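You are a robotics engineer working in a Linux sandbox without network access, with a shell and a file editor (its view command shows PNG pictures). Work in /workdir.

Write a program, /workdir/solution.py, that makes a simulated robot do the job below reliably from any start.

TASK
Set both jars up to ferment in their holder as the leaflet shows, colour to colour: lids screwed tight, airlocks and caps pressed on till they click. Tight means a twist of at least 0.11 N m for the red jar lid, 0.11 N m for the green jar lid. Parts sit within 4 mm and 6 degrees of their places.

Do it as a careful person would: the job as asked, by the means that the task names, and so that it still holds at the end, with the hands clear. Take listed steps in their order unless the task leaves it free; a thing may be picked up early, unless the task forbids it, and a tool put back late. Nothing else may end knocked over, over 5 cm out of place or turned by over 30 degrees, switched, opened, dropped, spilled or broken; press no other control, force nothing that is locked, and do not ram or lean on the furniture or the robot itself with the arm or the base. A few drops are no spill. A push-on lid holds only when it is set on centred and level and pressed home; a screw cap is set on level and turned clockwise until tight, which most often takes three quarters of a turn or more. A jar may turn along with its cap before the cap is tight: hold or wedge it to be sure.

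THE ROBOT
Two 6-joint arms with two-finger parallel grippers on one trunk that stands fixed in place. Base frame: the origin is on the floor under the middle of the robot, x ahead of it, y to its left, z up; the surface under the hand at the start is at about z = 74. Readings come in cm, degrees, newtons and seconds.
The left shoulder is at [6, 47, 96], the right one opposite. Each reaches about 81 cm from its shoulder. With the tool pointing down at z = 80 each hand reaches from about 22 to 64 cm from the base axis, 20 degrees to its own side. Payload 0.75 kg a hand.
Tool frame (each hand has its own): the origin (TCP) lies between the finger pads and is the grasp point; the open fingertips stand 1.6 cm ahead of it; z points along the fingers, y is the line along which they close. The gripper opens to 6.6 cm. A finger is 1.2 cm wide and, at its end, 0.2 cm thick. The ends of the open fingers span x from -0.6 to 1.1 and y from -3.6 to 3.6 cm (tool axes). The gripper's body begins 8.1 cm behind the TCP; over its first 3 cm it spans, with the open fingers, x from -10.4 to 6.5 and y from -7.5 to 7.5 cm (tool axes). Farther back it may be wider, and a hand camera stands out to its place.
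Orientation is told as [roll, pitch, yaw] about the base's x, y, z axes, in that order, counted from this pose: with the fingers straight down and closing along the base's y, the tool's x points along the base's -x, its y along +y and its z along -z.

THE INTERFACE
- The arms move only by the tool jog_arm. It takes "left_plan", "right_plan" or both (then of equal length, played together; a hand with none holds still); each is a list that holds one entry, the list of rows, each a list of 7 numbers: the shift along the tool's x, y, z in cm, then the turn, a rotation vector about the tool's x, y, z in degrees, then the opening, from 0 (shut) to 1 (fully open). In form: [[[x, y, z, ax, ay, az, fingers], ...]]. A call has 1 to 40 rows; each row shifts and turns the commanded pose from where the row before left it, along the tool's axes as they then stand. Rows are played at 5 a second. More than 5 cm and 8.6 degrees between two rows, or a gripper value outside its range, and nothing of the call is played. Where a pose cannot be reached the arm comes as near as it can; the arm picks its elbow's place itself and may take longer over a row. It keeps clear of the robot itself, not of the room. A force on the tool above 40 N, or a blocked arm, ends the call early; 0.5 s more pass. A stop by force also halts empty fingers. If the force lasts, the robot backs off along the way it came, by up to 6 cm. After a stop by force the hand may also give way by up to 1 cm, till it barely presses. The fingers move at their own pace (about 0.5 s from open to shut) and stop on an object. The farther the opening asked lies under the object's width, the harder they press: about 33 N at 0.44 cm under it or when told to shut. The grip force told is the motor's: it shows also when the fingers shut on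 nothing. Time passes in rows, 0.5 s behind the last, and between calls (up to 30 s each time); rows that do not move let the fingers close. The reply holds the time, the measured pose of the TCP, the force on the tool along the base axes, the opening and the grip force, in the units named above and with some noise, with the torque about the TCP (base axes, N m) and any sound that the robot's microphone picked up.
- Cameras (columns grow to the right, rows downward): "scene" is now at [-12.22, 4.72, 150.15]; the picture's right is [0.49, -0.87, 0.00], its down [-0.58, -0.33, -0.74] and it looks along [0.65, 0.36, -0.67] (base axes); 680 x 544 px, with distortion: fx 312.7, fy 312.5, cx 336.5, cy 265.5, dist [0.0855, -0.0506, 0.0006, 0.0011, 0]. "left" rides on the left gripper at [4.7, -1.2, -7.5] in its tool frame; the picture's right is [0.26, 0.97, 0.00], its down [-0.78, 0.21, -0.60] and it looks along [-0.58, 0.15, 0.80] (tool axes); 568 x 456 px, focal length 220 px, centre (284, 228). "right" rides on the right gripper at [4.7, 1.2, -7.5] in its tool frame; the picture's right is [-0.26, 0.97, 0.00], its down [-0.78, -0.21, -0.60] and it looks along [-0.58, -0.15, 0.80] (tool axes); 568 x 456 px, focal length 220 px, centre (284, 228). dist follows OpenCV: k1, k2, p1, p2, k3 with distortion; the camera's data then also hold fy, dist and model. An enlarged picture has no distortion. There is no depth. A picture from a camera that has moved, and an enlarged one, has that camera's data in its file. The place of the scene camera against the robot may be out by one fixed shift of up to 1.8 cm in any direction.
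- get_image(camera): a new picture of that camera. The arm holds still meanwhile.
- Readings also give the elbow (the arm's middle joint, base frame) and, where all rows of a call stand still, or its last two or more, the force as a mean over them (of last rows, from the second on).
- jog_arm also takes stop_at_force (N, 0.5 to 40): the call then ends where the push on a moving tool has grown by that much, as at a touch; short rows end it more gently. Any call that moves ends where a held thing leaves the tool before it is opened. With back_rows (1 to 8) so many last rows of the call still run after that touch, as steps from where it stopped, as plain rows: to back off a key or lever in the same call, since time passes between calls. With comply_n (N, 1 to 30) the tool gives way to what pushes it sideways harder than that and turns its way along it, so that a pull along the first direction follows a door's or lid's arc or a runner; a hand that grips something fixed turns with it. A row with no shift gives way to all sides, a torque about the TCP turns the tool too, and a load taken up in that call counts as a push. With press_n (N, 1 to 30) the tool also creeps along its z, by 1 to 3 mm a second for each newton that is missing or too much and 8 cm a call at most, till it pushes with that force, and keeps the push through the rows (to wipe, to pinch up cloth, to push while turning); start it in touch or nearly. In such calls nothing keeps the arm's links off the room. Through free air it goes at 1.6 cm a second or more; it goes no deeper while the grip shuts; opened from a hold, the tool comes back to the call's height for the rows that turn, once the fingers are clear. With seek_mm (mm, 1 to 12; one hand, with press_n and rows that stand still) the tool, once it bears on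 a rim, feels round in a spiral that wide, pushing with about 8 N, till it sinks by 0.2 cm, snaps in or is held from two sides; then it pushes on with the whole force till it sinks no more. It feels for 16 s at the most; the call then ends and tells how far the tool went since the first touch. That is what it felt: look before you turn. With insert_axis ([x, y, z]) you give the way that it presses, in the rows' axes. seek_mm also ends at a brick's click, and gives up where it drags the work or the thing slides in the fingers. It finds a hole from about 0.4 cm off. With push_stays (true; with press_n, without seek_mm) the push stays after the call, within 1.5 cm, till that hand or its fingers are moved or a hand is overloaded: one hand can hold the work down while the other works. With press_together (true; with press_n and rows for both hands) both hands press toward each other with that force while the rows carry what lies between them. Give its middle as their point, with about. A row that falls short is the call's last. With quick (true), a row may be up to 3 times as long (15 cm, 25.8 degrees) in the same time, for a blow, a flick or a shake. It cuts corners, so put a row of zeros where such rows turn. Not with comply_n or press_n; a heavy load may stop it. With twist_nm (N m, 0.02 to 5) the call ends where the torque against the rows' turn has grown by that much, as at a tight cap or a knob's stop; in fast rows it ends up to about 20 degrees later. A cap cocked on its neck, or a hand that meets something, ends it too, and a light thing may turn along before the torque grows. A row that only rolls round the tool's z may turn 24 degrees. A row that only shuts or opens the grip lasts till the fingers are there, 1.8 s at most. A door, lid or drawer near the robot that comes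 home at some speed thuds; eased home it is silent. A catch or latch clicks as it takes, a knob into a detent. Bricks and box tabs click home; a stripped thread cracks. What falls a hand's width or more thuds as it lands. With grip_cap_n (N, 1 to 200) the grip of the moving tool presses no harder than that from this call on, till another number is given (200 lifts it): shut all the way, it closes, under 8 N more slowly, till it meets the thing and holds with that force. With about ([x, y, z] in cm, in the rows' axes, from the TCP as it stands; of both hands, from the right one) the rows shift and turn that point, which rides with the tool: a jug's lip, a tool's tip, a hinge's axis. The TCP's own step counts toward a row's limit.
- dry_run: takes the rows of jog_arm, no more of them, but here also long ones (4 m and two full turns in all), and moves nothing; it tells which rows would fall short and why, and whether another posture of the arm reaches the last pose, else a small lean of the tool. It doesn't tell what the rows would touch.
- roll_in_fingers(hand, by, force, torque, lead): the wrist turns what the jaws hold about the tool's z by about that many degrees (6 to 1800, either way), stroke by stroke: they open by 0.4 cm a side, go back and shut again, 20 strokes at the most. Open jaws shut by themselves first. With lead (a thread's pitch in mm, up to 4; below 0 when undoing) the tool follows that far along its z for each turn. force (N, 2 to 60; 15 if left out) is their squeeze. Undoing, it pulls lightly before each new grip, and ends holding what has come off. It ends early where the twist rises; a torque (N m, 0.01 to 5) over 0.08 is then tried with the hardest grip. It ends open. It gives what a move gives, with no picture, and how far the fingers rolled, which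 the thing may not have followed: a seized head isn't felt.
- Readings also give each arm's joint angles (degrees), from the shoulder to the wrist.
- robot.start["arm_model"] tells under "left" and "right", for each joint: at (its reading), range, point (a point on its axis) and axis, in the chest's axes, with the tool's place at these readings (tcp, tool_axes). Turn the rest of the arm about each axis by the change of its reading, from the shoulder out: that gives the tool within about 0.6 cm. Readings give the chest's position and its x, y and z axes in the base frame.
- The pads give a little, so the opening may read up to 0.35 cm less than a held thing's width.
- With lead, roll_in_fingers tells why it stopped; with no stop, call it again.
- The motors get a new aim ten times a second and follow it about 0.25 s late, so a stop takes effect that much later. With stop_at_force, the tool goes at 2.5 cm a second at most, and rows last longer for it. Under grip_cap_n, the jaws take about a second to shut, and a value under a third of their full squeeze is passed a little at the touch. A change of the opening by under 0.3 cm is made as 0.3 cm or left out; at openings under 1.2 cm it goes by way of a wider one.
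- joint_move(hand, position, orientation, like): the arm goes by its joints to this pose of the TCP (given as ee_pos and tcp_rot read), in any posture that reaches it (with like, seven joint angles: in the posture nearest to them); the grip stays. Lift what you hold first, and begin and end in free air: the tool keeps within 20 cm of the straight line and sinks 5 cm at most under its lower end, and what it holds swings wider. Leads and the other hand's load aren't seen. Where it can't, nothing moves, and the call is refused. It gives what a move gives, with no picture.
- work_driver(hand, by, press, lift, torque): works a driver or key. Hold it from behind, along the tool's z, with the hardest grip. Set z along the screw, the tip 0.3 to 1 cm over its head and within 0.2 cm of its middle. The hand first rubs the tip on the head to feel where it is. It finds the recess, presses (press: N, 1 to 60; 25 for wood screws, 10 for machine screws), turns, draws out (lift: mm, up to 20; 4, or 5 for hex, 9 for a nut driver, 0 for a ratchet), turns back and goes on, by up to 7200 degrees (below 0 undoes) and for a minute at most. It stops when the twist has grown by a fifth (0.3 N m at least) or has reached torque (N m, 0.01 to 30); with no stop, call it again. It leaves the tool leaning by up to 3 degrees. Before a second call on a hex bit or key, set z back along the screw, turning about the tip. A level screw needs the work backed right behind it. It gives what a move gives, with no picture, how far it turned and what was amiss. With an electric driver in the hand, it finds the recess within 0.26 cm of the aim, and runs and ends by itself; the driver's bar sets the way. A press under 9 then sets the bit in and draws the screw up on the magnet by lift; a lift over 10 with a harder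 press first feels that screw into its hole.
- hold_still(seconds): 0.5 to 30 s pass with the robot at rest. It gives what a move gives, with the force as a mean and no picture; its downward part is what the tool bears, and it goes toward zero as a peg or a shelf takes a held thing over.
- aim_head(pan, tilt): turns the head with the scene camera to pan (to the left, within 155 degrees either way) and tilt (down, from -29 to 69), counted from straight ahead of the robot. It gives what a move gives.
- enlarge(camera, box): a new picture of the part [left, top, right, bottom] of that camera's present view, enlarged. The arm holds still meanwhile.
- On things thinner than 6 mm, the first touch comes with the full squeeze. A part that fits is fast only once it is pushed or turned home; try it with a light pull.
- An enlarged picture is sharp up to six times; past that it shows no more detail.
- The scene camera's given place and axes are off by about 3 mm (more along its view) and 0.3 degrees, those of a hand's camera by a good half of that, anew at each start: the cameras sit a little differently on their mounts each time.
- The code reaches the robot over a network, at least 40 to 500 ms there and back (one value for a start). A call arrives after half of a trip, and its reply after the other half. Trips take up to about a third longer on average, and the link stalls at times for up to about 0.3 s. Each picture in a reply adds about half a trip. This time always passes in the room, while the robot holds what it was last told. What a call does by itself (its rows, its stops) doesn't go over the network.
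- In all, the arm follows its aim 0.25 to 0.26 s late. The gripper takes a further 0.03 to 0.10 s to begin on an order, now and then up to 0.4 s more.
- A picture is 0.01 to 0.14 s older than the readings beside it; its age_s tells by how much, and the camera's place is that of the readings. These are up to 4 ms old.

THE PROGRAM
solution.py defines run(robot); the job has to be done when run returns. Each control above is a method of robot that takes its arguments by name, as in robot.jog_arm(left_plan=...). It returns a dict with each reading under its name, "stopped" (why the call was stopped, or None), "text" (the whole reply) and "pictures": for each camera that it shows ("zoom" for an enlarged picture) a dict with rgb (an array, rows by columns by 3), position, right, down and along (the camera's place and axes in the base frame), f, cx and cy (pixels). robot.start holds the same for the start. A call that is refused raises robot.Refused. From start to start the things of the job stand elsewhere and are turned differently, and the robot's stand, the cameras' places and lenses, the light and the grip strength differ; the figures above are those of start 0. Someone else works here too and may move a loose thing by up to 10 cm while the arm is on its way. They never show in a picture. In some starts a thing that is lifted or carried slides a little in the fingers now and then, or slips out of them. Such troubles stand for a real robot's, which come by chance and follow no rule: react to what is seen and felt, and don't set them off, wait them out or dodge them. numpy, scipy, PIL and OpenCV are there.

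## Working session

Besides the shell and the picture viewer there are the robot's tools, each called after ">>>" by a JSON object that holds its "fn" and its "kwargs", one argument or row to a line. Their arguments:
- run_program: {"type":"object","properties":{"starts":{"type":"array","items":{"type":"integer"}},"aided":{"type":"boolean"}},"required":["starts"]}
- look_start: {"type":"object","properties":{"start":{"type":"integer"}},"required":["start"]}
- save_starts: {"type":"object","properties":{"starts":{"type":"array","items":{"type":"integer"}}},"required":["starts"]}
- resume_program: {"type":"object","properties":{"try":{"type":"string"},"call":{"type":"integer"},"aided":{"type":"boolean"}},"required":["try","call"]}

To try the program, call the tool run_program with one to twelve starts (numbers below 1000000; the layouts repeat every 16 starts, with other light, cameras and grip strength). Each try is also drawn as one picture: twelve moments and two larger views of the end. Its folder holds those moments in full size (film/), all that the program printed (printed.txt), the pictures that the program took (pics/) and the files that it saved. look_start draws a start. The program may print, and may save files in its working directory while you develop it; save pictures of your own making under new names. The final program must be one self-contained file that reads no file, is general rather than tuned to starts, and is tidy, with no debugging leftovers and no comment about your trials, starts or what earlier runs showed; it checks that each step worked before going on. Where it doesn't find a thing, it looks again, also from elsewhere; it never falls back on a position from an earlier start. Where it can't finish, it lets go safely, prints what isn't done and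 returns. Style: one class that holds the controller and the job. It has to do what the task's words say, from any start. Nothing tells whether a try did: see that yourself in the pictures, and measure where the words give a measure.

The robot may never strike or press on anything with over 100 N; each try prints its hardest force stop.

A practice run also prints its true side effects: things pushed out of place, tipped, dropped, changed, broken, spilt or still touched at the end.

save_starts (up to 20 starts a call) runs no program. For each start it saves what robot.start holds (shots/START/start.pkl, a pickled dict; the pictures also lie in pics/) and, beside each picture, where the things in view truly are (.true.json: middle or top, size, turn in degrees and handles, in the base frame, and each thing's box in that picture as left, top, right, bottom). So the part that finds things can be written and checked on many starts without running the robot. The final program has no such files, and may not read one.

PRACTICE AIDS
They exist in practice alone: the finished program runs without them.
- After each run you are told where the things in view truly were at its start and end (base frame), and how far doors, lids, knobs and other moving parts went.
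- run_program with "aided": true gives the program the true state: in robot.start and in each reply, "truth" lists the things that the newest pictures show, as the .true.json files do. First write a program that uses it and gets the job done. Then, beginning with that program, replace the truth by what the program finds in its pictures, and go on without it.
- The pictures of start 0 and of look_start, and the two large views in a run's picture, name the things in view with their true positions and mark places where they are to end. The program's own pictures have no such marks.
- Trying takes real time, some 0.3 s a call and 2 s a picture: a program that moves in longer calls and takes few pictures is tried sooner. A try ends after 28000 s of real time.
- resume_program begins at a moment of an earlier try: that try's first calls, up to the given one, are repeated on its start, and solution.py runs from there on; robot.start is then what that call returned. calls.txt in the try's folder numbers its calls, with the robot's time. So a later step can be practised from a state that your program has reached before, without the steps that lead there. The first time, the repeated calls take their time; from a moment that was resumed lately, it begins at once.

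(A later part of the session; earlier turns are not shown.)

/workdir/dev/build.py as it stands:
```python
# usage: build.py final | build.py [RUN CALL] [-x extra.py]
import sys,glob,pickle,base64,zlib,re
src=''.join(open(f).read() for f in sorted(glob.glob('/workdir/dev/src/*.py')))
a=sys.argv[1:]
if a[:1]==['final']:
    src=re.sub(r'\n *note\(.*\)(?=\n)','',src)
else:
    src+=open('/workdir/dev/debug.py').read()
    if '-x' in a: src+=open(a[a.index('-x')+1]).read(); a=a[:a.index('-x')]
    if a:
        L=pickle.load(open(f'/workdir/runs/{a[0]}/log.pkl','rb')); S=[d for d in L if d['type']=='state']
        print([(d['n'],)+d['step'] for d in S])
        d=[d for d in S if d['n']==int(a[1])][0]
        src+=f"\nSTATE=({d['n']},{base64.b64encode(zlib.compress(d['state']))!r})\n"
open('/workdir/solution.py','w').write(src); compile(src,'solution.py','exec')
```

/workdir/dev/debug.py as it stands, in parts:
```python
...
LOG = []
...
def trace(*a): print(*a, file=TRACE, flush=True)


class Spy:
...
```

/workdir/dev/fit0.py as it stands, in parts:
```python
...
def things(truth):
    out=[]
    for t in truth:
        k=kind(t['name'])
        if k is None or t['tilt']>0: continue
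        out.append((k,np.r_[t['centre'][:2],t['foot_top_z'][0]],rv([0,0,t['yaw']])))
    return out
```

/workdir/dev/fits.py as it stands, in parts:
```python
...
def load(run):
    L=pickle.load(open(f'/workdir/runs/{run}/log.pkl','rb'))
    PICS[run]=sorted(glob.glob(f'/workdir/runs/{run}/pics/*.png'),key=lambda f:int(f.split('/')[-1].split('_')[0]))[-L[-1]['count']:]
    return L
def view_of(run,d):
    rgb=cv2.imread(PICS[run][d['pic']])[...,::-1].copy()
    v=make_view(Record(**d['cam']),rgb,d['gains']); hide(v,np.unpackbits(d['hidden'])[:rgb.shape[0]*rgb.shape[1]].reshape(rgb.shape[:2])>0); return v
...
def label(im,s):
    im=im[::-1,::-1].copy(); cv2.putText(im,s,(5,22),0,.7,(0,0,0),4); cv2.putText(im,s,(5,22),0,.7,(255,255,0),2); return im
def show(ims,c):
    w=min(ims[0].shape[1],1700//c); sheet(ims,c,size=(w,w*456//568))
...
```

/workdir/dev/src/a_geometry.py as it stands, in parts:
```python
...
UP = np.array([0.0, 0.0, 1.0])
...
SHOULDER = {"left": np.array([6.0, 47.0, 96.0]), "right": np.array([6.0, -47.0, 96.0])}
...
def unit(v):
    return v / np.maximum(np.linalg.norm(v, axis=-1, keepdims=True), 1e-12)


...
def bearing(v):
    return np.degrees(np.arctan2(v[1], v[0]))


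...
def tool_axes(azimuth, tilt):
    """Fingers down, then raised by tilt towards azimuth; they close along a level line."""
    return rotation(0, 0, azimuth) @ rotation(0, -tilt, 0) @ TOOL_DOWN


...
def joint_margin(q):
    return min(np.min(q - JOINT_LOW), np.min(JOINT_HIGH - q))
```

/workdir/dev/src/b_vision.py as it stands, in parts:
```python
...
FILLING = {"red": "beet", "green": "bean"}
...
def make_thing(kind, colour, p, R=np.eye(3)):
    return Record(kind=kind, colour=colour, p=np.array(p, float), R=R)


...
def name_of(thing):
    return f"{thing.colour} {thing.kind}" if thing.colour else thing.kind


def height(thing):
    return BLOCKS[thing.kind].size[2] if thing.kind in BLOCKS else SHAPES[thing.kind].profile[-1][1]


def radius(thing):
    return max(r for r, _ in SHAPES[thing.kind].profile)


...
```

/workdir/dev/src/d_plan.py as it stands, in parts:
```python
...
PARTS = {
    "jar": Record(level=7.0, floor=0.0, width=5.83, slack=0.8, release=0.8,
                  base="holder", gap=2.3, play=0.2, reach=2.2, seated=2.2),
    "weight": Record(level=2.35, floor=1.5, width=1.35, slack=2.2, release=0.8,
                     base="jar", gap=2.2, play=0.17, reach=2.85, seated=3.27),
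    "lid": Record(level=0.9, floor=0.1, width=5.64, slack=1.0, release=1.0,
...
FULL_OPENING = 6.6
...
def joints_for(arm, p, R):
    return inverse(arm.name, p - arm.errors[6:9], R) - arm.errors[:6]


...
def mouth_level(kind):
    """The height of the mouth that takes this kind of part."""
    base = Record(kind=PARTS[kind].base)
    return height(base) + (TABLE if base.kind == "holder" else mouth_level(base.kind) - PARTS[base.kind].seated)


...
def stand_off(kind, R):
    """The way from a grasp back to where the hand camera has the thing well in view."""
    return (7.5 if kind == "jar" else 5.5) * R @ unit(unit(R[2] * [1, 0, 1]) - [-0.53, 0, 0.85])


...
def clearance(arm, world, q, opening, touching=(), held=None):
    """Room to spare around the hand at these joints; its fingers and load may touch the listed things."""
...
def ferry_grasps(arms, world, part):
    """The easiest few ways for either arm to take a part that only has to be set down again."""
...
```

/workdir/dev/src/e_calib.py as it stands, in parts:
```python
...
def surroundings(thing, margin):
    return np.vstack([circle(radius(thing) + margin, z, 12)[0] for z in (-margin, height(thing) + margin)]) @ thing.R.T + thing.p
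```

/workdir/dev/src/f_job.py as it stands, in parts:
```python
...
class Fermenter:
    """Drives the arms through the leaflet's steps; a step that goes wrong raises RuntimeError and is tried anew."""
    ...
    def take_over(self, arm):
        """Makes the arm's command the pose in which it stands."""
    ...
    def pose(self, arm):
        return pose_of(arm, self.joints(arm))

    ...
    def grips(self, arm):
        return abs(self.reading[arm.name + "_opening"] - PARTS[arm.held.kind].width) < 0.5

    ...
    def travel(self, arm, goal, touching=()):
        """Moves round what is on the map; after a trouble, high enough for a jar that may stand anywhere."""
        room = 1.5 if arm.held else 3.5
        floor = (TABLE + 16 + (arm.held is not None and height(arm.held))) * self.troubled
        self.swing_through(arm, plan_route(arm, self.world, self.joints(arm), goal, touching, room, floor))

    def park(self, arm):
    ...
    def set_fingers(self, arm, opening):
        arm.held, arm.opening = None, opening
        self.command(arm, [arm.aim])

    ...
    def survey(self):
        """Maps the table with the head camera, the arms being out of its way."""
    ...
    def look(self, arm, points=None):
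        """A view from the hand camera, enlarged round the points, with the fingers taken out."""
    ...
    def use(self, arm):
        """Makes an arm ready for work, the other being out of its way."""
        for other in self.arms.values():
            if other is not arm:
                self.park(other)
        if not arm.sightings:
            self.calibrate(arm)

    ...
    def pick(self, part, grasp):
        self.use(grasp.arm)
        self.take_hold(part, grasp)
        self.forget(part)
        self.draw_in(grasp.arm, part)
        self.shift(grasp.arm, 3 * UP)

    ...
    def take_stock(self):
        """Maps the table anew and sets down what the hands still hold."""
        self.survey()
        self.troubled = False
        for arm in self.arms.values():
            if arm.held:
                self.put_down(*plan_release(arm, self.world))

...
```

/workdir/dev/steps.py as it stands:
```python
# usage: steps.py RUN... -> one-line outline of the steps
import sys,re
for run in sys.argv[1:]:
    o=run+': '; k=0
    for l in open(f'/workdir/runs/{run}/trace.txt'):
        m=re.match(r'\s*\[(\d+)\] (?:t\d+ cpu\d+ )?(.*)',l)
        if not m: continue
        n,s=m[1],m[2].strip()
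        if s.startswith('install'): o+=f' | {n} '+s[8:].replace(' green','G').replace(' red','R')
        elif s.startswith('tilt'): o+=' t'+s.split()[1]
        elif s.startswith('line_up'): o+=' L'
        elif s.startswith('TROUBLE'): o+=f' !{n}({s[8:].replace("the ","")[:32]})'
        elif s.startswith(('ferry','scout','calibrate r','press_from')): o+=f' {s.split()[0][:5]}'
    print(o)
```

```bash
cd /workdir/dev && python3 verify.py 038_start47 038_start48 038_start49 038_start51 038_start54 038_start50; python3 steps.py 038_start49 | head -40; grep -n "TROUBLE" ../runs/038_start49/trace.txt
```

```text
038_start47: snaps 4 thuds 0 slid 1 lineups 13 fmax 26
038_start48: snaps 4 thuds 0 slid 0 lineups 14 fmax 21
038_start49: snaps 2 thuds 0 slid 1 lineups 8 fmax 18 BAD red jar ([51.0, 35.1, 77.0], 90) BAD red weight None BAD red lid ([45.2, 27.7, 75.4], 0) BAD red airlock ([34.2, 14.7, 75.6], 90) BAD red float None BAD red cap ([56.0, -16.4, 74.6], 0)
038_start51: snaps 4 thuds 0 slid 0 lineups 12 fmax 18
038_start54: snaps 4 thuds 0 slid 0 lineups 14 fmax 20
038_start50: snaps 4 thuds 0 slid 0 lineups 16 fmax 18
038_start49:  calib | 62 jarG t40 L | 106 jarR t25 !116(left arm was stopped: stopped in) | 127 jarR scout !181(no red jar is to be seen) | 190 jarR scout !244(no red jar is to be seen) | 253 jarR scout !307(no red jar is to be seen) | 316 jarR scout !370(no red jar is to be seen) | 379 jarR scout !433(no red jar is to be seen) | 442 weightG t40 L | 491 lidG t40 L | 563 airlockG ferry t55 L | 628 floatG t40 L | 669 capG t40 L L L
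77:   [116] TROUBLE the left arm was stopped: stopped in row 12 (left hand): the held thing left the tool; the commanded pose is now the measured one
92:   [181] TROUBLE no red jar is to be seen
106:   [244] TROUBLE no red jar is to be seen
119:   [307] TROUBLE no red jar is to be seen
133:   [370] TROUBLE no red jar is to be seen
146:   [433] TROUBLE no red jar is to be seen
```

View /workdir/runs/038_start49/film.png

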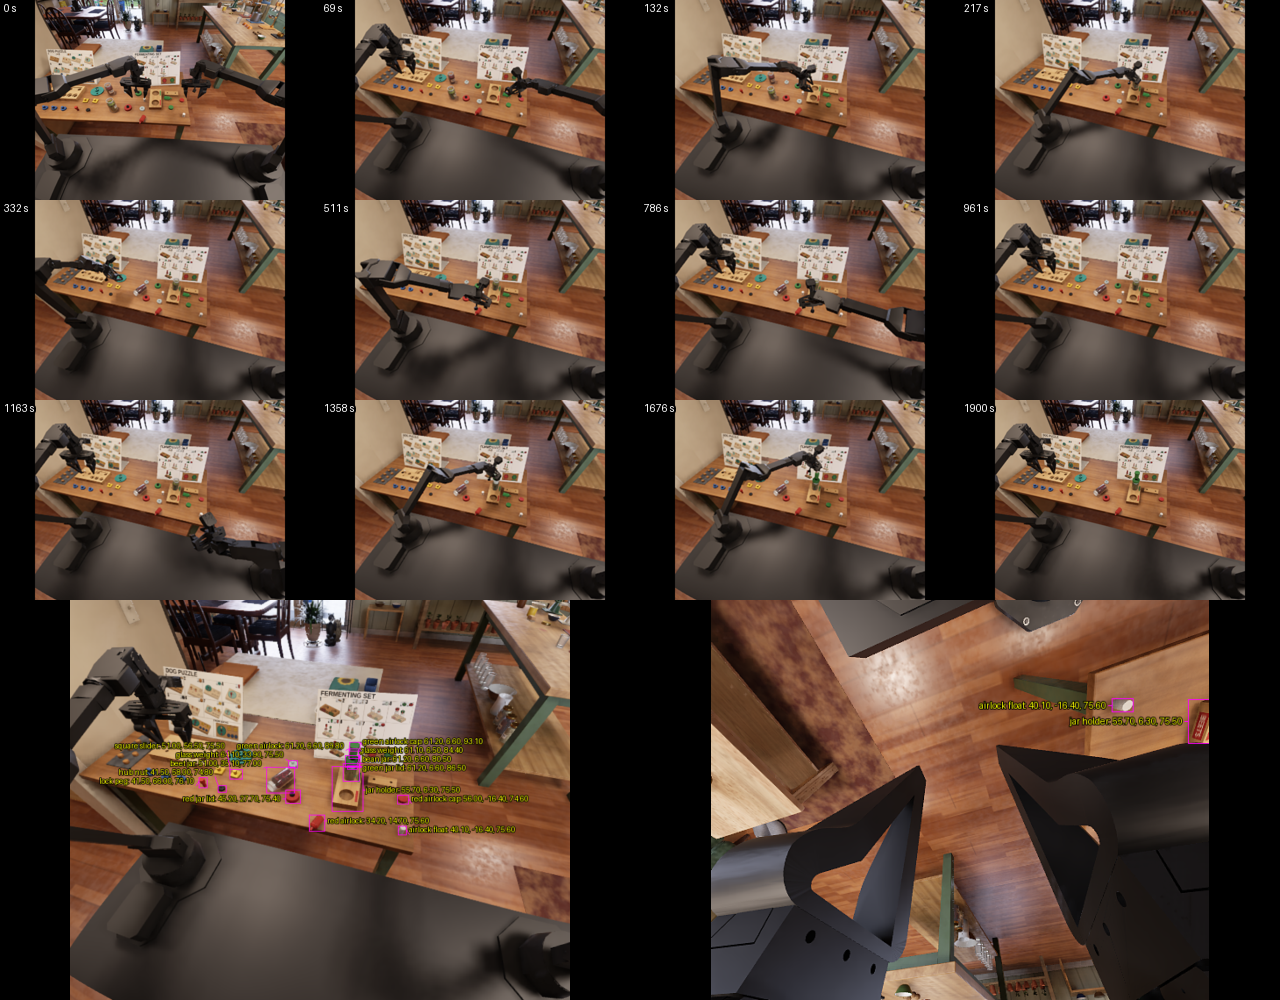

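```bash
cd /workdir/dev && sed -n 60,84p ../runs/038_start49/trace.txt | cut -c1-220; python3 - <<'E'
import pickle,numpy as np
L=pickle.load(open('/workdir/runs/038_start49/log.pkl','rb'))
for d in L:
    if d['type']=='call' and 106<=d['n']<=121:
        r=d['reply']; rows=d['args'].get('left_plan',[[]])[0]
        t=[(x['name'],x['centre'],x['tilt']) for x in (r.get('truth') or []) if 'beet' in x['name']]
        print(d['n'],d['name'],len(rows),r.get('time_s'),r.get('left_ee_pos'),r.get('left_tcp_rot'),r.get('left_opening'),r.get('left_finger_force'),r.get('left_ft_force'),t,d['odd'])
E
```

```text
   [92]   sink [ 0.16 -0.18  1.05] behind 0.04 [-3.8, 3.2, -1.7]
   [93]   sink [ 0.2  -0.2   1.51] behind 0.00 [-3.8, 3.4, -1.8]
   [94]   sink [ 0.18 -0.25  1.8 ] behind 0.00 [-4.3, 3.0, -1.3]
   [95]   sink [ 0.09 -0.18  2.  ] behind 0.06 [-4.1, 2.2, -2.4]
   [96]   sink [ 0.02 -0.15  2.11] behind 0.11 [-4.6, 2.5, -0.6]
   [97]   sink [-0.   -0.14  2.11] behind 0.18 [-8.3, 6.0, 1.2]
   [98]   sink [-0.03 -0.12  2.11] behind 0.26 [-7.2, 5.5, 0.3]
   [99]   sink [-0.08 -0.06  2.13] behind 0.31 [-3.0, 4.1, 2.9]
[104] t256 cpu23 check
   [106] fit jarx1 q0.75 shift [ 0.16 -0.13  0.02] turn [ 0.  -0.2 -0. ]
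[106] t258 cpu23 install jar red
   [106] tilt 25 cost 0.0
[106] t258 cpu24 pick jar 
   [110] fit jarx1 q0.84 shift [-0.03  0.01  0.08] turn [-0. -0.  0.]
   [112] grasp error [-0.08  0.   -0.  ] force [-3.1, 0.8, 2.2]
   [113] width 5.84
   [115] ['stopped in row 12 (left hand): the held thing left the tool; the commanded pose is now the measured one']
   [116] TROUBLE the left arm was stopped: stopped in row 12 (left hand): the held thing left the tool; the commanded pose is now the measured one
[116] t282 cpu24 free_hands
[118] t286 cpu24 take_stock
[118] t286 cpu24 survey
   [127] loose ['red lid', 'green lid', 'red airlock', 'green airlock', 'weight', 'weight', 'red cap', 'green cap', 'float', 'float']
[127] t294 cpu30 install jar red
[129] t313 cpu31 check
   [131] fit jarx1 q0.17 shift [ 0.39 -0.3   0.46] turn [1.3 1.5 0. ]
106 enlarge 0 None None None None None None [('beet jar', [60.5, 46.4, 79.7], 0)] ['1.88 times; it has an f, cx and cy of its own']
107 jog_arm 1 260.4 [57.1, 8.8, 89.82] [-2.2, -40.4, -32.7] 6.59 0.1 [5.5, -3.9, -1.1] [('beet jar', [60.5, 46.4, 79.7], 0)] []
108 jog_arm 23 266.1 [57.04, 46.29, 88.3] [-0.6, -24.6, 3.1] 6.59 0.1 [0.7, 0.7, 2.1] [('beet jar', [60.5, 46.4, 79.7], 0)] []
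109 hold_still 0 267.5 [57.01, 46.28, 88.26] [-0.6, -24.5, 3.1] 6.59 0.1 [1.0, -0.7, 2.0] [('beet jar', [60.5, 46.4, 79.7], 0)] []
110 enlarge 0 None None None None None None [('beet jar', [60.5, 46.4, 79.7], 0)] ['1.92 times; it has an f, cx and cy of its own']
111 jog_arm 8 271.1 [59.27, 46.18, 83.61] [-0.8, -24.2, 3.1] 6.59 0.1 [-5.9, -0.1, 1.2] [('beet jar', [60.5, 46.4, 79.7], 0)] []
112 jog_arm 8 273.6 [60.54, 46.18, 81.77] [-0.9, -25.1, 3.5] 6.59 0.0 [-3.1, 0.8, 2.2] [('beet jar', [60.5, 46.4, 79.7], 0)] []
113 jog_arm 1 275.5 [60.59, 46.17, 81.74] [-0.8, -25.0, 3.0] 5.84 31.9 [-7.2, 0.3, 2.2] [('beet jar', [60.5, 46.5, 79.8], 0)] []
114 jog_arm 6 277.6 [60.85, 46.15, 85.03] [-1.0, -25.4, 3.2] 5.84 31.8 [1.1, 0.6, -7.0] [('beet jar', [60.8, 46.4, 83.0], 0)] []
115 jog_arm 30 281.4 [61.67, 34.84, 88.97] [-0.5, -26.3, -8.6] 0.0 24.4 [0.3, 0.6, -0.5] [('beet jar', [51.5, 36.0, 77.0], 90)] ['stopped in row 12 (left hand): the held thing left the tool; the commanded pose is now the measured one']
116 joint_move 0 282.5 [61.64, 34.8, 88.7] [-0.5, -26.0, -8.6] 0.0 25.0 [0.0, 0.3, 0.5] [('beet jar', [51.0, 35.1, 77.0], 90)] []
117 jog_arm 1 284.1 [61.58, 34.82, 88.55] [-0.4, -25.8, -8.6] 6.59 0.1 [1.1, -1.4, 1.1] [('beet jar', [51.0, 35.1, 77.0], 90)] []
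118 jog_arm 6 286.2 [61.52, 34.88, 91.46] [-0.4, -25.7, -8.5] 6.59 0.0 [-0.3, -0.6, -2.7] [('beet jar', [51.0, 35.1, 77.0], 90)] []
119 jog_arm 25 292.2 [28.01, 51.93, 109.95] [-0.2, 0.1, 12.7] 6.59 0.0 [4.5, 0.6, 2.1] [('beet jar', [51.0, 35.1, 77.0], 90)] []
120 aim_head 0 293.6 [27.98, 51.93, 109.93] [-0.2, 0.1, 12.7] 6.59 0.1 [4.2, 0.3, 1.1] [('beet jar', [51.0, 35.1, 77.0], 90)] []
121 get_image 0 None None None None None None [('beet jar', [51.0, 35.1, 77.0], 90)] ['taken']
```

```bash
cd /workdir/dev && cat track.py slides.py; grep -n -B6 -A3 "\] slid" ../runs/038_start47/trace.txt ../runs/038_start49/trace.txt | cut -c1-200
```

```text
# usage: track.py RUN name [lo hi] -> true path of a thing
import sys,pickle,numpy as np
L=pickle.load(open(f'/workdir/runs/{sys.argv[1]}/log.pkl','rb')); lo,hi=map(int,sys.argv[3:5]) if len(sys.argv)>3 else (0,1e9); last={}; step=float(sys.argv[5]) if len(sys.argv)>5 else .5
for d in L:
    if d['type']=='call' and lo<=d['n']<=hi and d['reply'].get('truth'):
        T=[t for t in d['reply']['truth'] if t['name']==sys.argv[2]]
        for i,t in enumerate(T):
            c=np.array(t['centre'])
            if all(np.linalg.norm(c-x)>step for x in last.values()): print(d['n'],t['centre'],'tilt',t['tilt'],'yaw',t['yaw'],'tcp',d['reply'].get('left_ee_pos'),d['reply'].get('left_opening')); last[i]=c
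# usage: slides.py RUN... -> held parts found well off where they were believed to sit
from fits import *
for run in sys.argv[1:]:
    F=[d for d in load(run) if d['type']=='fit']; out=[]
    for a,b in zip(F,F[1:]):
        if a['pic']==b['pic'] and b['spread'][4]==7:
            r=max((a,b),key=lambda d:d['quality']-.06*(d is b)); t0,t1=r['things'][0],r['out'][0]
            sh=np.linalg.norm(middle(t1)-middle(t0)); an=np.degrees(np.arccos(min(1,t0.R[:,2]@t1.R[:,2])))
            if sh>.45 or an>4 or r['quality']<.55: out.append(f"{a['n']} {t0.kind} {sh:.1f}cm {an:.0f}deg q{r['quality']:.2f}")
    if out: print(run,'; '.join(out))
../runs/038_start47/trace.txt-85-   [127]   creep [ 0.11 -0.04 -0.71] behind 0.00 [-0.3, -0.4, -1.6]
../runs/038_start47/trace.txt-86-   [128]   creep [ 0.01  0.01 -0.55] behind 0.07 [0.0, 1.5, 0.2]
../runs/038_start47/trace.txt-87-   [129]   creep [-0.01  0.01 -0.53] behind 0.13 [0.4, 0.7, 0.2]
../runs/038_start47/trace.txt-88-   [130]   creep [-0.03 -0.03 -0.45] behind 0.12 [1.8, 0.0, 0.0]
../runs/038_start47/trace.txt-89-   [132] fit jarx1 q0.59 shift [ 0.05 -0.03  0.05] turn [ 0.5  0.4 -0. ]
../runs/038_start47/trace.txt-90-   [132] fit jarx1 q0.72 shift [-0.04 -0.04 -0.78] turn [0.1 0.7 0. ]
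../runs/038_start47/trace.txt:91:   [132] slid
../runs/038_start47/trace.txt-92-   [132] fit holderx1 q0.78 shift [-0.01 -0.02 -0.  ] turn [-0. -0. -0.]
../runs/038_start47/trace.txt-93-   [132] close miss [0.02 0.02 0.38] across 0.03
../runs/038_start47/trace.txt-94-   [133]   sink [ 0.04 -0.02  0.57] behind 0.00 [1.2, -0.1, -1.9]
--
../runs/038_start49/trace.txt-289-   [632] fit floatx1 q0.86 shift [0.02 0.05 0.02] turn [-0. -0. -0.]
../runs/038_start49/trace.txt-290-   [634] grasp error [0.01 0.01 0.07] force [-5.6, 3.0, 2.3]
../runs/038_start49/trace.txt-291-   [635] width 1.83
../runs/038_start49/trace.txt-292-[637] t1654 cpu157 line_up
../runs/038_start49/trace.txt-293-   [641] fit floatx1 q0.65 shift [-0.07  0.09  0.03] turn [ 0.5  1.2 -0. ]
../runs/038_start49/trace.txt-294-   [641] fit floatx1 q0.73 shift [-0.01  0.07 -0.  ] turn [ 0.8  2.  -0. ]
../runs/038_start49/trace.txt:295:   [641] slid
../runs/038_start49/trace.txt-296-   [641] fit airlockx1 q0.83 shift [-0.07  0.17  0.06] turn [ 0.1  0.  -0. ]
../runs/038_start49/trace.txt-297-   [641] miss [ 0.43  0.2  -1.3 ] radial 0.22 across 0.42 lean 2.9 steer 0.34 in 0.03 0.33
../runs/038_start49/trace.txt-298-   [645] fit floatx1 q0.72 shift [ 0.01  0.   -0.  ] turn [-0.1  0.1 -0. ]
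```

```bash
cd /workdir/dev && python3 - <<'E'
import pickle,numpy as np
L=pickle.load(open('/workdir/runs/038_start49/log.pkl','rb'))
for d in L:
    if d['type']=='call' and d['n']==127:
        for t in d['reply']['truth']:
            if t['name'] in('beet jar','red airlock','red jar lid'): print(t)
E
cat fits.py; cat t_survey.py resurvey.py; ls ../runs/038_start49/pics | head -30 | tr '\n' ' '; du -sh ../runs; df -h /workdir | tail -1
```

```text
{'name': 'beet jar', 'centre': [51.0, 35.1, 77.0], 'size': [5.9, 5.9, 11.5], 'yaw': -116.0, 'tilt': 90, 'foot_top_z': [73.3, 80.6]}
{'name': 'red jar lid', 'centre': [45.2, 27.7, 75.4], 'size': [5.9, 5.9, 2.9], 'yaw': 169.0, 'tilt': 0, 'foot_top_z': [74.0, 76.9]}
{'name': 'red airlock', 'centre': [34.2, 14.7, 75.6], 'size': [3.3, 3.3, 6.8], 'yaw': 159.0, 'tilt': 90, 'foot_top_z': [74.0, 77.3]}
# usage: fits.py RUN 'filter on d,i' cols  -> overlays of logged fits
import sys,pickle,glob; sys.path.insert(0,'/workdir/dev')
from util import sheet
exec(''.join(open(f).read() for f in sorted(glob.glob('/workdir/dev/src/*.py'))))
np.set_printoptions(precision=2,suppress=True,linewidth=200)
PICS={}
def load(run):
    L=pickle.load(open(f'/workdir/runs/{run}/log.pkl','rb'))
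    PICS[run]=sorted(glob.glob(f'/workdir/runs/{run}/pics/*.png'),key=lambda f:int(f.split('/')[-1].split('_')[0]))[-L[-1]['count']:]
    return L
def view_of(run,d):
    rgb=cv2.imread(PICS[run][d['pic']])[...,::-1].copy()
    v=make_view(Record(**d['cam']),rgb,d['gains']); hide(v,np.unpackbits(d['hidden'])[:rgb.shape[0]*rgb.shape[1]].reshape(rgb.shape[:2])>0); return v
def overlay(v,things,im=None,col=(0,255,255),scale=1):
    if im is None:
        im=v.rgb.copy(); im[v.hidden]=im[v.hidden]*.6+[0,0,60]
        if scale>1: im=cv2.resize(im,None,fx=scale,fy=scale,interpolation=cv2.INTER_CUBIC)
    for t in things:
        for u in project(v,outline(t,v.eye)[0]):
            if abs(u).max()<5000: cv2.circle(im,tuple(int(round(x*16)) for x in (u+.5)*scale-.5),14,col,-1,cv2.LINE_AA,4)
    return im
def label(im,s):
    im=im[::-1,::-1].copy(); cv2.putText(im,s,(5,22),0,.7,(0,0,0),4); cv2.putText(im,s,(5,22),0,.7,(255,255,0),2); return im
def show(ims,c):
    w=min(ims[0].shape[1],1700//c); sheet(ims,c,size=(w,w*456//568))
if __name__=='__main__':
    run=sys.argv[1]; P={}
    for i,d in enumerate(x for x in load(run) if x['type']=='fit'):
        n=d['n']; k=d['things'][0].kind
        if eval(sys.argv[2]): P.setdefault(d['pic'],[]).append(d)
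    ims=[]
    for pic,D in P.items():
        v=view_of(run,D[0]); im=None
        for d,col in zip(D,[(0,255,255),(255,0,255),(255,255,0),(0,0,255)]*3): im=overlay(v,d['out'],im,col)
        ims.append(label(im,f"{D[0]['n']} "+' '.join(f"{d['things'][0].kind}{d['quality']:.2f}" for d in D)))
    show(ims,int(sys.argv[3]) if len(sys.argv)>3 else 4)
import sys,pickle,time; sys.path.insert(0,'dev')
from util import sheet
exec(open('dev/src/a_geometry.py').read()+open('dev/src/b_vision.py').read()+open('dev/src/c_survey.py').read())
np.set_printoptions(precision=2,suppress=True,linewidth=200)
RUNS=['020_start16']+[f'019_start{i}' for i in range(17,24)]+[f'020_start{i}' for i in range(24,32)]
WANT=[(k,c) for k in('jar','lid','airlock','cap') for c in('red','green')]+[('weight',None),('float',None)]*2
def tkind(n):
    k={'jar holder':'holder','beet jar':'jar','bean jar':'jar','glass weight':'weight','airlock float':'float','drying block':'rack'}.get(n) or ('lid' if n.endswith('jar lid') else 'cap' if n.endswith('airlock cap') else 'airlock' if n.endswith('airlock') else None)
    return k,('red' if n[:3] in('red','bee') else 'green' if n[:3] in('gre','bea') else None)
def draw(view,things,scale=1,im=None):
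    im=cv2.resize(view.rgb,None,fx=scale,fy=scale,interpolation=cv2.INTER_CUBIC) if im is None else im
    for t in things:
        for u in project(view,outline(t,view.eye)[0]):
            if abs(u).max()<5000: cv2.circle(im,tuple(int(round(x*16)) for x in (u+.5)*scale-.5),12,(0,255,255),-1,cv2.LINE_AA,4)
    return im
def truth_things(truth):
    out=[]
    for x in truth:
        k,c=tkind(x['name'])
        if k is None: continue
        if x['tilt']>60 and k=='airlock': t=resting(k,c,x['centre'],x['yaw']+180)
        else: t=make_thing(k,c,[*x['centre'][:2],x['foot_top_z'][0]],rotation(0,0,x['yaw']))
        out.append(t)
    return out
if __name__=='__main__':
    ims=[];tabs={}
    for i in eval(sys.argv[1]):
        L=pickle.load(open(f'runs/{RUNS[i]}/log.pkl','rb')); t0=time.time()
        v=mosaic([camera_of(d['pic']) for d in L[1:]]); z0=v.eye[2]; T=read_table(v,WANT,None,lambda h:{}); tabs[i]=T
        E=[];out=''
        if T.holder is None: print(i,'NO HOLDER'); continue
        for t in [T.holder]+T.things:
            c=[x for x in L[0]['truth'] if tkind(x['name'])==(t.kind,t.colour)]
            if not c: out+=f' {t.kind}?'; continue
            e=min([middle(t)[:2]-x['centre'][:2] for x in c],key=np.linalg.norm); E.append(e)
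            out+=('' if np.linalg.norm(e-E[0])<.7 else f'!{e-E[0]}')
            if t.kind=='airlock': out+=f"({(bearing(-t.R[:,2])-c[0]['yaw']+180)%360-180:.0f})"
        print(i,f'{time.time()-t0:.1f}s n{len(T.things)} dz{v.eye[2]-z0:.1f}',np.median(E,0),np.std(E,0),out,[(l.foot[:2].round(),round(bearing(l.R[:,0])),round(2*l.half)) for l in T.leaflets])
        im=draw(v,[T.holder]+T.things)
        for c in T.clutter: cv2.circle(im,tuple(project(v,[c[0],c[1],74.])[0].astype(int)),int(c[2]-73),(255,0,255),1)
        for l in T.leaflets: cv2.line(im,*[tuple(project(v,l.foot+s*l.half*l.R[:,1])[0].astype(int)) for s in(-1,1)],(0,0,255),3)
        ims.append(im)
    sheet(ims[:12],3 if len(ims)>4 else 2,size=(600,406) if len(ims)>4 else (864,584)); pickle.dump(tabs,open('dev/tabs.pkl','wb'))
from fits import *
import json,re
def surveys(run):
    L=load(run); pic=-1; out=[]; state=None; tiles=[]
    for d in L:
        if d['type']=='state': state=d['state']
        if d['type']=='call' and d['name'] in('enlarge','get_image'):
            pic+=1
            if d['name']=='enlarge' and d['args']['camera']=='scene': tiles.append(PICS[run][pic]); n=d['n']; truth=d['reply'].get('truth'); continue
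        if d['type']=='call' and tiles: out.append((n,tiles,state,truth)); tiles=[]
    return out
def tile(f):
    j=json.load(open(f[:-4]+'.json')); j=j.get('camera',j) if isinstance(j.get('camera'),dict) else j
    return camera_of(dict(j,rgb=cv2.imread(f)[...,::-1].copy()))
if __name__=='__main__':
    S=surveys('033_start6'); print([s[0] for s in S]); print(open(S[0][1][0][:-4]+'.json').read())
000_left.json 000_left.png 000_right.json 000_right.png 000_scene.json 000_scene.png 008_scene.json 008_scene.png 009_zoom.json 009_zoom.png 010_zoom.json 010_zoom.png 011_zoom.json 011_zoom.png 012_zoom.json 012_zoom.png 013_zoom.json 013_zoom.png 014_zoom.json 014_zoom.png 018_zoom.json 018_zoom.png 022_zoom.json 022_zoom.png 026_zoom.json 026_zoom.png 030_zoom.json 030_zoom.png 034_zoom.json 034_zoom.png 3.4G	../runs
/dev/vda        252G  5.0G   77G   7% /
```

```bash
cd /workdir
cp -r dev/src dev/src_ctx9_start; ls dev
```

```text
anchor.py
bias.py
bias2.py
build.py
cal1.py
cal2.py
cal3.pkl
cal3.py
cal4.py
cal5.py
checks.py
debug.py
e1.py
e10.py
e2.py
e3.py
e4.py
e5.py
e6.py
e7.py
e8.py
e9.py
ed.py
fit0.py
fits.py
heave.py
jarfit.py
jarin.py
lagfit.py
lagview.py
lib0.py
lib1.py
lib2.py
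lint.py
m1.py
mk.sh
mos.py
old_f_job_032.py
old_f_job_033.py
p2.py
quant.py
quant2.py
refine.py
refit.py
resurvey.py
scale.py
sh.py
slides.py
src
src_ctx9_start
steps.py
stiff.py
t1.py
t2.py
t_plan.py
t_survey.py
tabs.pkl
tmp.py
tr.py
track.py
util.py
verify.py
x1.py
x2.py
x3.py
zstat.py
```

```bash
cd /workdir && cat >> dev/debug.py <<'E'


DROPS = {}   # step -> share of the way at which the test lets go
RANDOM = np.random.default_rng()
_spy_getattr = Spy.__getattr__
def _dropping(s, name):
    call = _spy_getattr(s, name)
    def maybe(**k):
        key = next((x for x in ('left_plan', 'right_plan') if x in k), None)
        if name == 'jog_arm' and vars(s).get('drop') is not None and len(k[key][0]) > 14 and k[key][0][0][6] == 0:
            rows = [list(r) for r in k[key][0]]; at = int(s.drop * len(rows)); s.drop = None
            rows = rows[:at + 4]
            for r in rows[at:]: r[6] = 1.0
            call(**{key: [rows]}); r = call(**{key: [[[0] * 7]]}); trace('   TEST DROP at', r[key[:-4] + 'ee_pos'])
            return dict(r, stopped='the held thing left the tool (test)')
        return call(**k)
    return maybe
Spy.__getattr__ = _dropping
E
cat > dev/x4.py <<'E'


def drop_run(self):
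    for arm in self.arms.values(): self.take_over(arm)
    self.take_stock(); self.use(self.left); arm = self.left
    for part in sorted(self.loose, key=lambda t: list(PARTS).index(t.kind))[1:]:
        try:
            self.set_fingers(arm, FULL_OPENING)
            grasps = ferry_grasps({'left': arm}, self.world, part)
            if not grasps or grasps[0].cost > 6: continue
            before = {(t['name'], tuple(np.round(t['centre'][:2]))) for t in SPY.get_image(camera='scene')['truth']}
            self.pick(part, grasps[0])
            p, R = self.pose(arm); goal = self.holder.p * [1, 1, 0] + (mouth_level(part.kind) + 5 + PARTS[part.kind].level) * UP
            goal[:2] += 3 * unit(p - goal)[:2]
            SPY.drop = RANDOM.uniform(0.15, 0.6)
            with suppress(RuntimeError):
                self.travel(arm, joints_for(arm, goal, tool_axes(bearing(goal - SHOULDER['left']), 25)))
            if arm.held and self.grips(arm): SPY.drop = None; print('(short way)', end=' ')
            self.set_fingers(arm, FULL_OPENING); at = self.pose(arm)[0]; self.troubled = True; self.park(arm); SPY.hold_still(seconds=2)
            word = {'weight': 'weight', 'float': 'float'}.get(part.kind) or {'jar': FILLING.get(part.colour, '') + ' jar', 'lid': f'{part.colour} jar lid', 'airlock': f'{part.colour} airlock', 'cap': f'{part.colour} airlock cap'}[part.kind]
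            now = [t for t in SPY.get_image(camera='scene')['truth'] if t['name'].endswith(word) and (t['name'], tuple(np.round(t['centre'][:2]))) not in before]
            print(name_of(part), 'from', at.round(), '->', [(t['centre'], t['tilt']) for t in now])
            for t in now[:1]:
                c = np.array(t['centre']); blob = make_thing(part.kind, part.colour, c - height(part) / 2 * UP); self.world.things.append(blob)
                for tilt, offset in ((15, 0), (30, 25)):
                    R = tool_axes(bearing(c - SHOULDER['left']) + offset, tilt); q = joints_for(arm, c + (2 + radius(part)) * UP + stand_off('cap', R), R)
                    if joint_margin(q) < 0 or clearance(arm, self.world, q, FULL_OPENING) < 0.3: continue
                    self.travel(arm, q); v = self.look(arm, surroundings(blob, 2.5 + 3 * (part.kind == 'jar')))
                    LOG.append(dict(type='fallen', n=SPY.n, pic=SPY.pic, cam={k: getattr(v, k) for k in ('eye', 'axes', 'f', 'centre', 'size', 'q')}, gains=v.gains, hidden=np.packbits(v.hidden), kind=part.kind, colour=part.colour, truth=t))
        except RuntimeError as e:
            print('trouble', e); self.set_fingers(arm, FULL_OPENING)
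    with suppress(RuntimeError): self.survey()
Fermenter.run = drop_run
E
python3 dev/build.py -x dev/x4.py
```

```text
(no output)
```

>>> {"fn": "run_program", "kwargs": {
  "starts": [48,50,51,47],
  "aided": true
}}

```text
start 48: the program ran to its end; ended at 506 s after 241 calls; force stops 0; side effects: ferment lock1 on the floor; picture: runs/039_start48/film.png
truly, at the start (base frame, cm): jar holder middle [44.5, 27.3, 75.5], turned -4.0 degrees; beet jar middle [51.8, 39.1, 79.7], turned -13.0 degrees; glass weight middle [32.9, 43.2, 75.4], turned 143.0 degrees; airlock float middle [38.7, 13.2, 75.6], turned 77.0 degrees; bean jar middle [56.4, 54.3, 79.7], turned 40.0 degrees; glass weight middle [40.5, 46.8, 75.4], turned 112.0 degrees; airlock float middle [49.3, 4.3, 75.6], turned -167.0 degrees; red jar lid middle [51.3, 11.2, 75.4], turned -27.0 degrees; red airlock middle [42.4, -5.7, 75.6], turned -78.0 degrees; red airlock cap middle [28.0, 31.7, 74.6], turned 139.0 degrees; green jar lid middle [46.5, 55.3, 75.4], turned 165.0 degrees; green airlock middle [26.2, 18.7, 75.6], turned 67.0 degrees; green airlock cap middle [30.4, 5.5, 74.6], turned 119.0 degrees; drying block middle [40.1, 2.3, 75.0], turned -71.0 degrees; square slider middle [41.0, 66.5, 75.5], turned -96.0 degrees; hub nut middle [31.5, 68.0, 74.8], turned 0.0 degrees
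truly, at the end (base frame, cm): jar holder middle [44.5, 27.3, 75.5], turned -3.0 degrees; beet jar middle [51.8, 39.1, 79.8], turned -13.0 degrees; glass weight middle [48.3, 46.7, 75.5], turned -71.0 degrees; airlock float middle [38.9, 13.2, 75.6], turned 77.0 degrees; bean jar middle [23.2, 40.6, 76.9], turned -137.0 degrees; glass weight middle [40.7, 46.8, 75.5], turned 112.0 degrees; airlock float middle [55.7, 3.6, 75.6], turned -167.0 degrees; red jar lid middle [51.8, 11.8, 75.4], turned -26.0 degrees; red airlock middle [42.4, -5.7, 75.6], turned -78.0 degrees; red airlock cap middle [27.9, 32.1, 74.6], turned 138.0 degrees; green jar lid middle [45.7, 52.8, 75.4], turned 168.0 degrees; green airlock middle [38.7, 28.1, 1.6], turned -69.0 degrees; green airlock cap middle [30.7, 5.0, 74.6], turned 119.0 degrees; hub nut middle [31.5, 68.0, 74.8], turned 0.0 degrees; square slider middle [41.0, 66.5, 75.5], turned -96.0 degrees; lock peg middle [31.5, 76.0, 76.1], turned -90.0 degrees
green jar from [50. 35. 97.] -> [([23.2, 40.6, 76.9], 90)]
weight from [38. 37. 93.] -> [([51.4, 49.1, 75.5], 126)]
weight from [41. 41. 93.] -> [([40.7, 46.8, 75.5], 0)]
red lid from [50. 12. 93.] -> [([51.8, 11.8, 75.4], 0)]
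green lid from [47. 44. 92.] -> [([45.7, 52.8, 75.4], 0)]
green airlock from [31. 19. 96.] -> [([38.7, 28.1, 1.6], 91)]
trouble the float is not where it was
float from [39. 15. 94.] -> []
red cap from [27. 31. 90.] -> []
green cap from [30.  4. 91.] -> [([30.7, 5.0, 74.6], 0)]

start 50: the program ran to its end; ended at 410 s after 197 calls; force stops 0; side effects: ferment lid1 on the floor; picture: runs/039_start50/film.png
truly, at the start (base frame, cm): jar holder middle [50.3, 7.4, 75.5], turned -110.0 degrees; beet jar middle [35.9, 1.2, 79.7], turned -162.0 degrees; glass weight middle [37.5, 36.4, 75.4], turned 26.0 degrees; airlock float middle [38.2, 18.2, 75.6], turned 65.0 degrees; bean jar middle [33.6, 25.7, 79.7], turned 151.0 degrees; glass weight middle [57.6, 27.4, 75.4], turned 23.0 degrees; airlock float middle [28.5, -20.8, 75.6], turned -147.0 degrees; red jar lid middle [45.9, 28.5, 75.4], turned 69.0 degrees; red airlock middle [60.9, -19.1, 75.6], turned -115.0 degrees; red airlock cap middle [39.0, -9.0, 74.6], turned -103.0 degrees; green jar lid middle [28.8, 16.0, 75.4], turned 165.0 degrees; green airlock middle [46.5, -11.9, 75.6], turned 79.0 degrees; green airlock cap middle [26.7, 3.7, 74.6], turned 54.0 degrees; drying block middle [53.0, -17.5, 75.0], turned -90.0 degrees; square slider middle [41.0, 46.5, 75.5], turned -96.0 degrees; hub nut middle [31.5, 48.0, 74.8], turned 0.0 degrees
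truly, at the end (base frame, cm): jar holder middle [50.3, 7.4, 75.5], turned -110.0 degrees; beet jar middle [35.9, 1.2, 79.7], turned -162.0 degrees; glass weight middle [37.9, 35.3, 75.5], turned 23.0 degrees; airlock float middle [38.2, 18.2, 75.6], turned 65.0 degrees; bean jar middle [35.8, 21.7, 79.8], turned 10.0 degrees; glass weight middle [58.0, 27.0, 75.5], turned 23.0 degrees; airlock float middle [29.8, -19.6, 74.9], turned 151.0 degrees; red jar lid middle [45.9, 27.2, 75.4], turned 68.0 degrees; red airlock middle [60.9, -19.1, 75.6], turned -115.0 degrees; red airlock cap middle [39.0, -9.0, 74.6], turned -103.0 degrees; green jar lid middle [46.9, 43.3, 1.4], turned -164.0 degrees; green airlock middle [46.5, -11.9, 75.6], turned 79.0 degrees; green airlock cap middle [29.8, 2.9, 74.6], turned 58.0 degrees; lock peg middle [31.5, 56.0, 76.1], turned -90.0 degrees; hub nut middle [31.5, 48.0, 74.8], turned 0.0 degrees; square slider middle [41.0, 54.5, 75.5], turned -86.0 degrees
green jar from [36. 25. 88.] -> [([35.8, 21.7, 79.8], 0)]
weight from [57. 23. 92.] -> []
weight from [39. 37. 93.] -> [([37.9, 35.3, 75.5], 0)]
red lid from [46. 29. 92.] -> [([45.9, 27.2, 75.4], 0)]
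green lid from [39. 11. 91.] -> [([46.9, 43.3, 1.4], 0)]
float from [ 35. -13.  94.] -> [([29.8, -19.6, 74.9], 88)]
green cap from [33.  5. 93.] -> [([29.8, 2.9, 74.6], 0)]

start 51: the program ran to its end; ended at 460 s after 228 calls; force stops 0; side effects: none; picture: runs/039_start51/film.png
truly, at the start (base frame, cm): jar holder middle [46.3, 7.7, 75.5], turned 155.0 degrees; beet jar middle [53.0, 26.8, 79.7], turned 33.0 degrees; glass weight middle [24.3, 24.0, 75.4], turned -150.0 degrees; airlock float middle [33.8, -14.7, 75.6], turned -175.0 degrees; bean jar middle [69.8, 39.4, 79.7], turned -128.0 degrees; glass weight middle [43.2, 24.0, 75.4], turned 113.0 degrees; airlock float middle [46.5, -12.7, 75.6], turned 167.0 degrees; red jar lid middle [33.9, 23.3, 75.4], turned 134.0 degrees; red airlock middle [44.0, -18.5, 75.6], turned 166.0 degrees; red airlock cap middle [27.7, 0.4, 74.6], turned -36.0 degrees; green jar lid middle [35.5, 38.9, 75.4], turned 33.0 degrees; green airlock middle [33.1, -20.8, 75.6], turned 142.0 degrees; green airlock cap middle [38.7, -6.0, 74.6], turned 46.0 degrees; drying block middle [53.0, -12.5, 75.0], turned -90.0 degrees; leaflet middle [70.5, 2.6, 87.3], turned -89.0 degrees
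truly, at the end (base frame, cm): 
green jar from [64. 31. 95.] -> [([76.7, 31.7, 77.0], 90)]
weight from [42. 25. 93.] -> [([43.7, 23.8, 75.5], 0)]
weight from [24. 25. 93.] -> [([25.2, 23.4, 75.5], 0)]
red lid from [33. 24. 93.] -> [([35.4, 22.3, 75.4], 0)]
green lid from [43. 28. 93.] -> [([40.1, 33.0, 75.4], 0)]
float from [46. -1. 97.] -> []
float from [42.  2. 98.] -> []
red cap from [27.  2. 91.] -> []
green cap from [40. -0. 93.] -> []

start 47: the program ran to its end; ended at 555 s after 270 calls; force stops 0; side effects: none; picture: runs/039_start47/film.png
truly, at the start (base frame, cm): jar holder middle [51.7, 10.9, 75.5], turned 148.0 degrees; beet jar middle [50.9, 32.0, 79.7], turned -123.0 degrees; glass weight middle [33.3, 45.1, 75.4], turned -51.0 degrees; airlock float middle [38.8, -14.9, 75.6], turned -52.0 degrees; bean jar middle [74.7, 43.2, 79.7], turned 153.0 degrees; glass weight middle [58.6, 41.0, 75.4], turned -120.0 degrees; airlock float middle [38.8, -9.1, 75.6], turned -129.0 degrees; red jar lid middle [37.3, 31.9, 75.4], turned 11.0 degrees; red airlock middle [62.5, 29.7, 75.6], turned 92.0 degrees; red airlock cap middle [34.2, 10.3, 74.6], turned 154.0 degrees; green jar lid middle [41.1, 47.3, 75.4], turned 7.0 degrees; green airlock middle [48.1, -7.1, 75.6], turned -62.0 degrees; green airlock cap middle [46.6, -16.9, 74.6], turned 90.0 degrees; drying block middle [58.0, -7.5, 75.0], turned -90.0 degrees
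truly, at the end (base frame, cm): jar holder middle [51.6, 10.9, 75.5], turned 148.0 degrees; beet jar middle [50.9, 32.0, 79.7], turned -123.0 degrees; glass weight middle [33.4, 45.6, 75.5], turned -51.0 degrees; airlock float middle [39.7, -13.8, 75.6], turned -51.0 degrees; bean jar middle [83.3, 44.5, 77.0], turned 67.0 degrees; glass weight middle [59.1, 40.7, 75.5], turned -120.0 degrees; airlock float middle [39.2, -9.6, 75.6], turned -129.0 degrees; red jar lid middle [34.6, 32.4, 75.4], turned 151.0 degrees; red airlock middle [59.4, 13.9, 75.6], turned 52.0 degrees; red airlock cap middle [35.0, 9.5, 74.6], turned 154.0 degrees; green jar lid middle [42.2, 45.8, 75.4], turned -36.0 degrees; green airlock middle [47.1, -5.6, 75.6], turned -155.0 degrees; green airlock cap middle [46.6, -16.9, 74.6], turned 90.0 degrees; hub nut middle [36.5, 58.0, 74.8], turned 0.0 degrees; lock peg middle [36.5, 66.0, 76.1], turned -90.0 degrees; square slider middle [46.0, 56.5, 75.5], turned -96.0 degrees
green jar from [68. 35. 95.] -> [([83.3, 44.5, 77.0], 90)]
weight from [35. 43. 93.] -> [([33.4, 45.6, 75.5], 0)]
weight from [58. 32. 92.] -> []
red lid from [43. 24. 93.] -> [([34.6, 32.4, 75.4], 180)]
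green lid from [41. 46. 93.] -> [([42.2, 45.8, 75.4], 0)]
red airlock from [57. 21. 96.] -> [([59.4, 13.9, 75.6], 90)]
green airlock from [46. -6. 96.] -> [([47.1, -5.6, 75.6], 91)]
float from [ 38. -10.  92.] -> [([39.2, -9.6, 75.6], 0)]
float from [43. -7. 95.] -> [([39.7, -13.8, 75.6], 0)]
red cap from [34.  9. 91.] -> [([35.0, 9.5, 74.6], 0)]
```

```bash
cd /workdir/dev && cat > fallen.py <<'E'
from fits import *
def fallen(runs):
    return [(run,d) for run in runs for d in load(run) if d['type']=='fallen']
if __name__=='__main__':
    F=fallen(sys.argv[2:]); ims=[]
    for run,d in F:
        t=d['truth']['tilt']; k=d['kind']
        if eval(sys.argv[1]): ims.append(label(view_of(run,d).rgb,f"{run[-2:]} {d['n']} {k} {t}"))
    print(len(ims)); show(ims,4)
E
python3 fallen.py 't>10 and k!="airlock"' 039_start48 039_start50 039_start51 039_start47
```

```text
3
```

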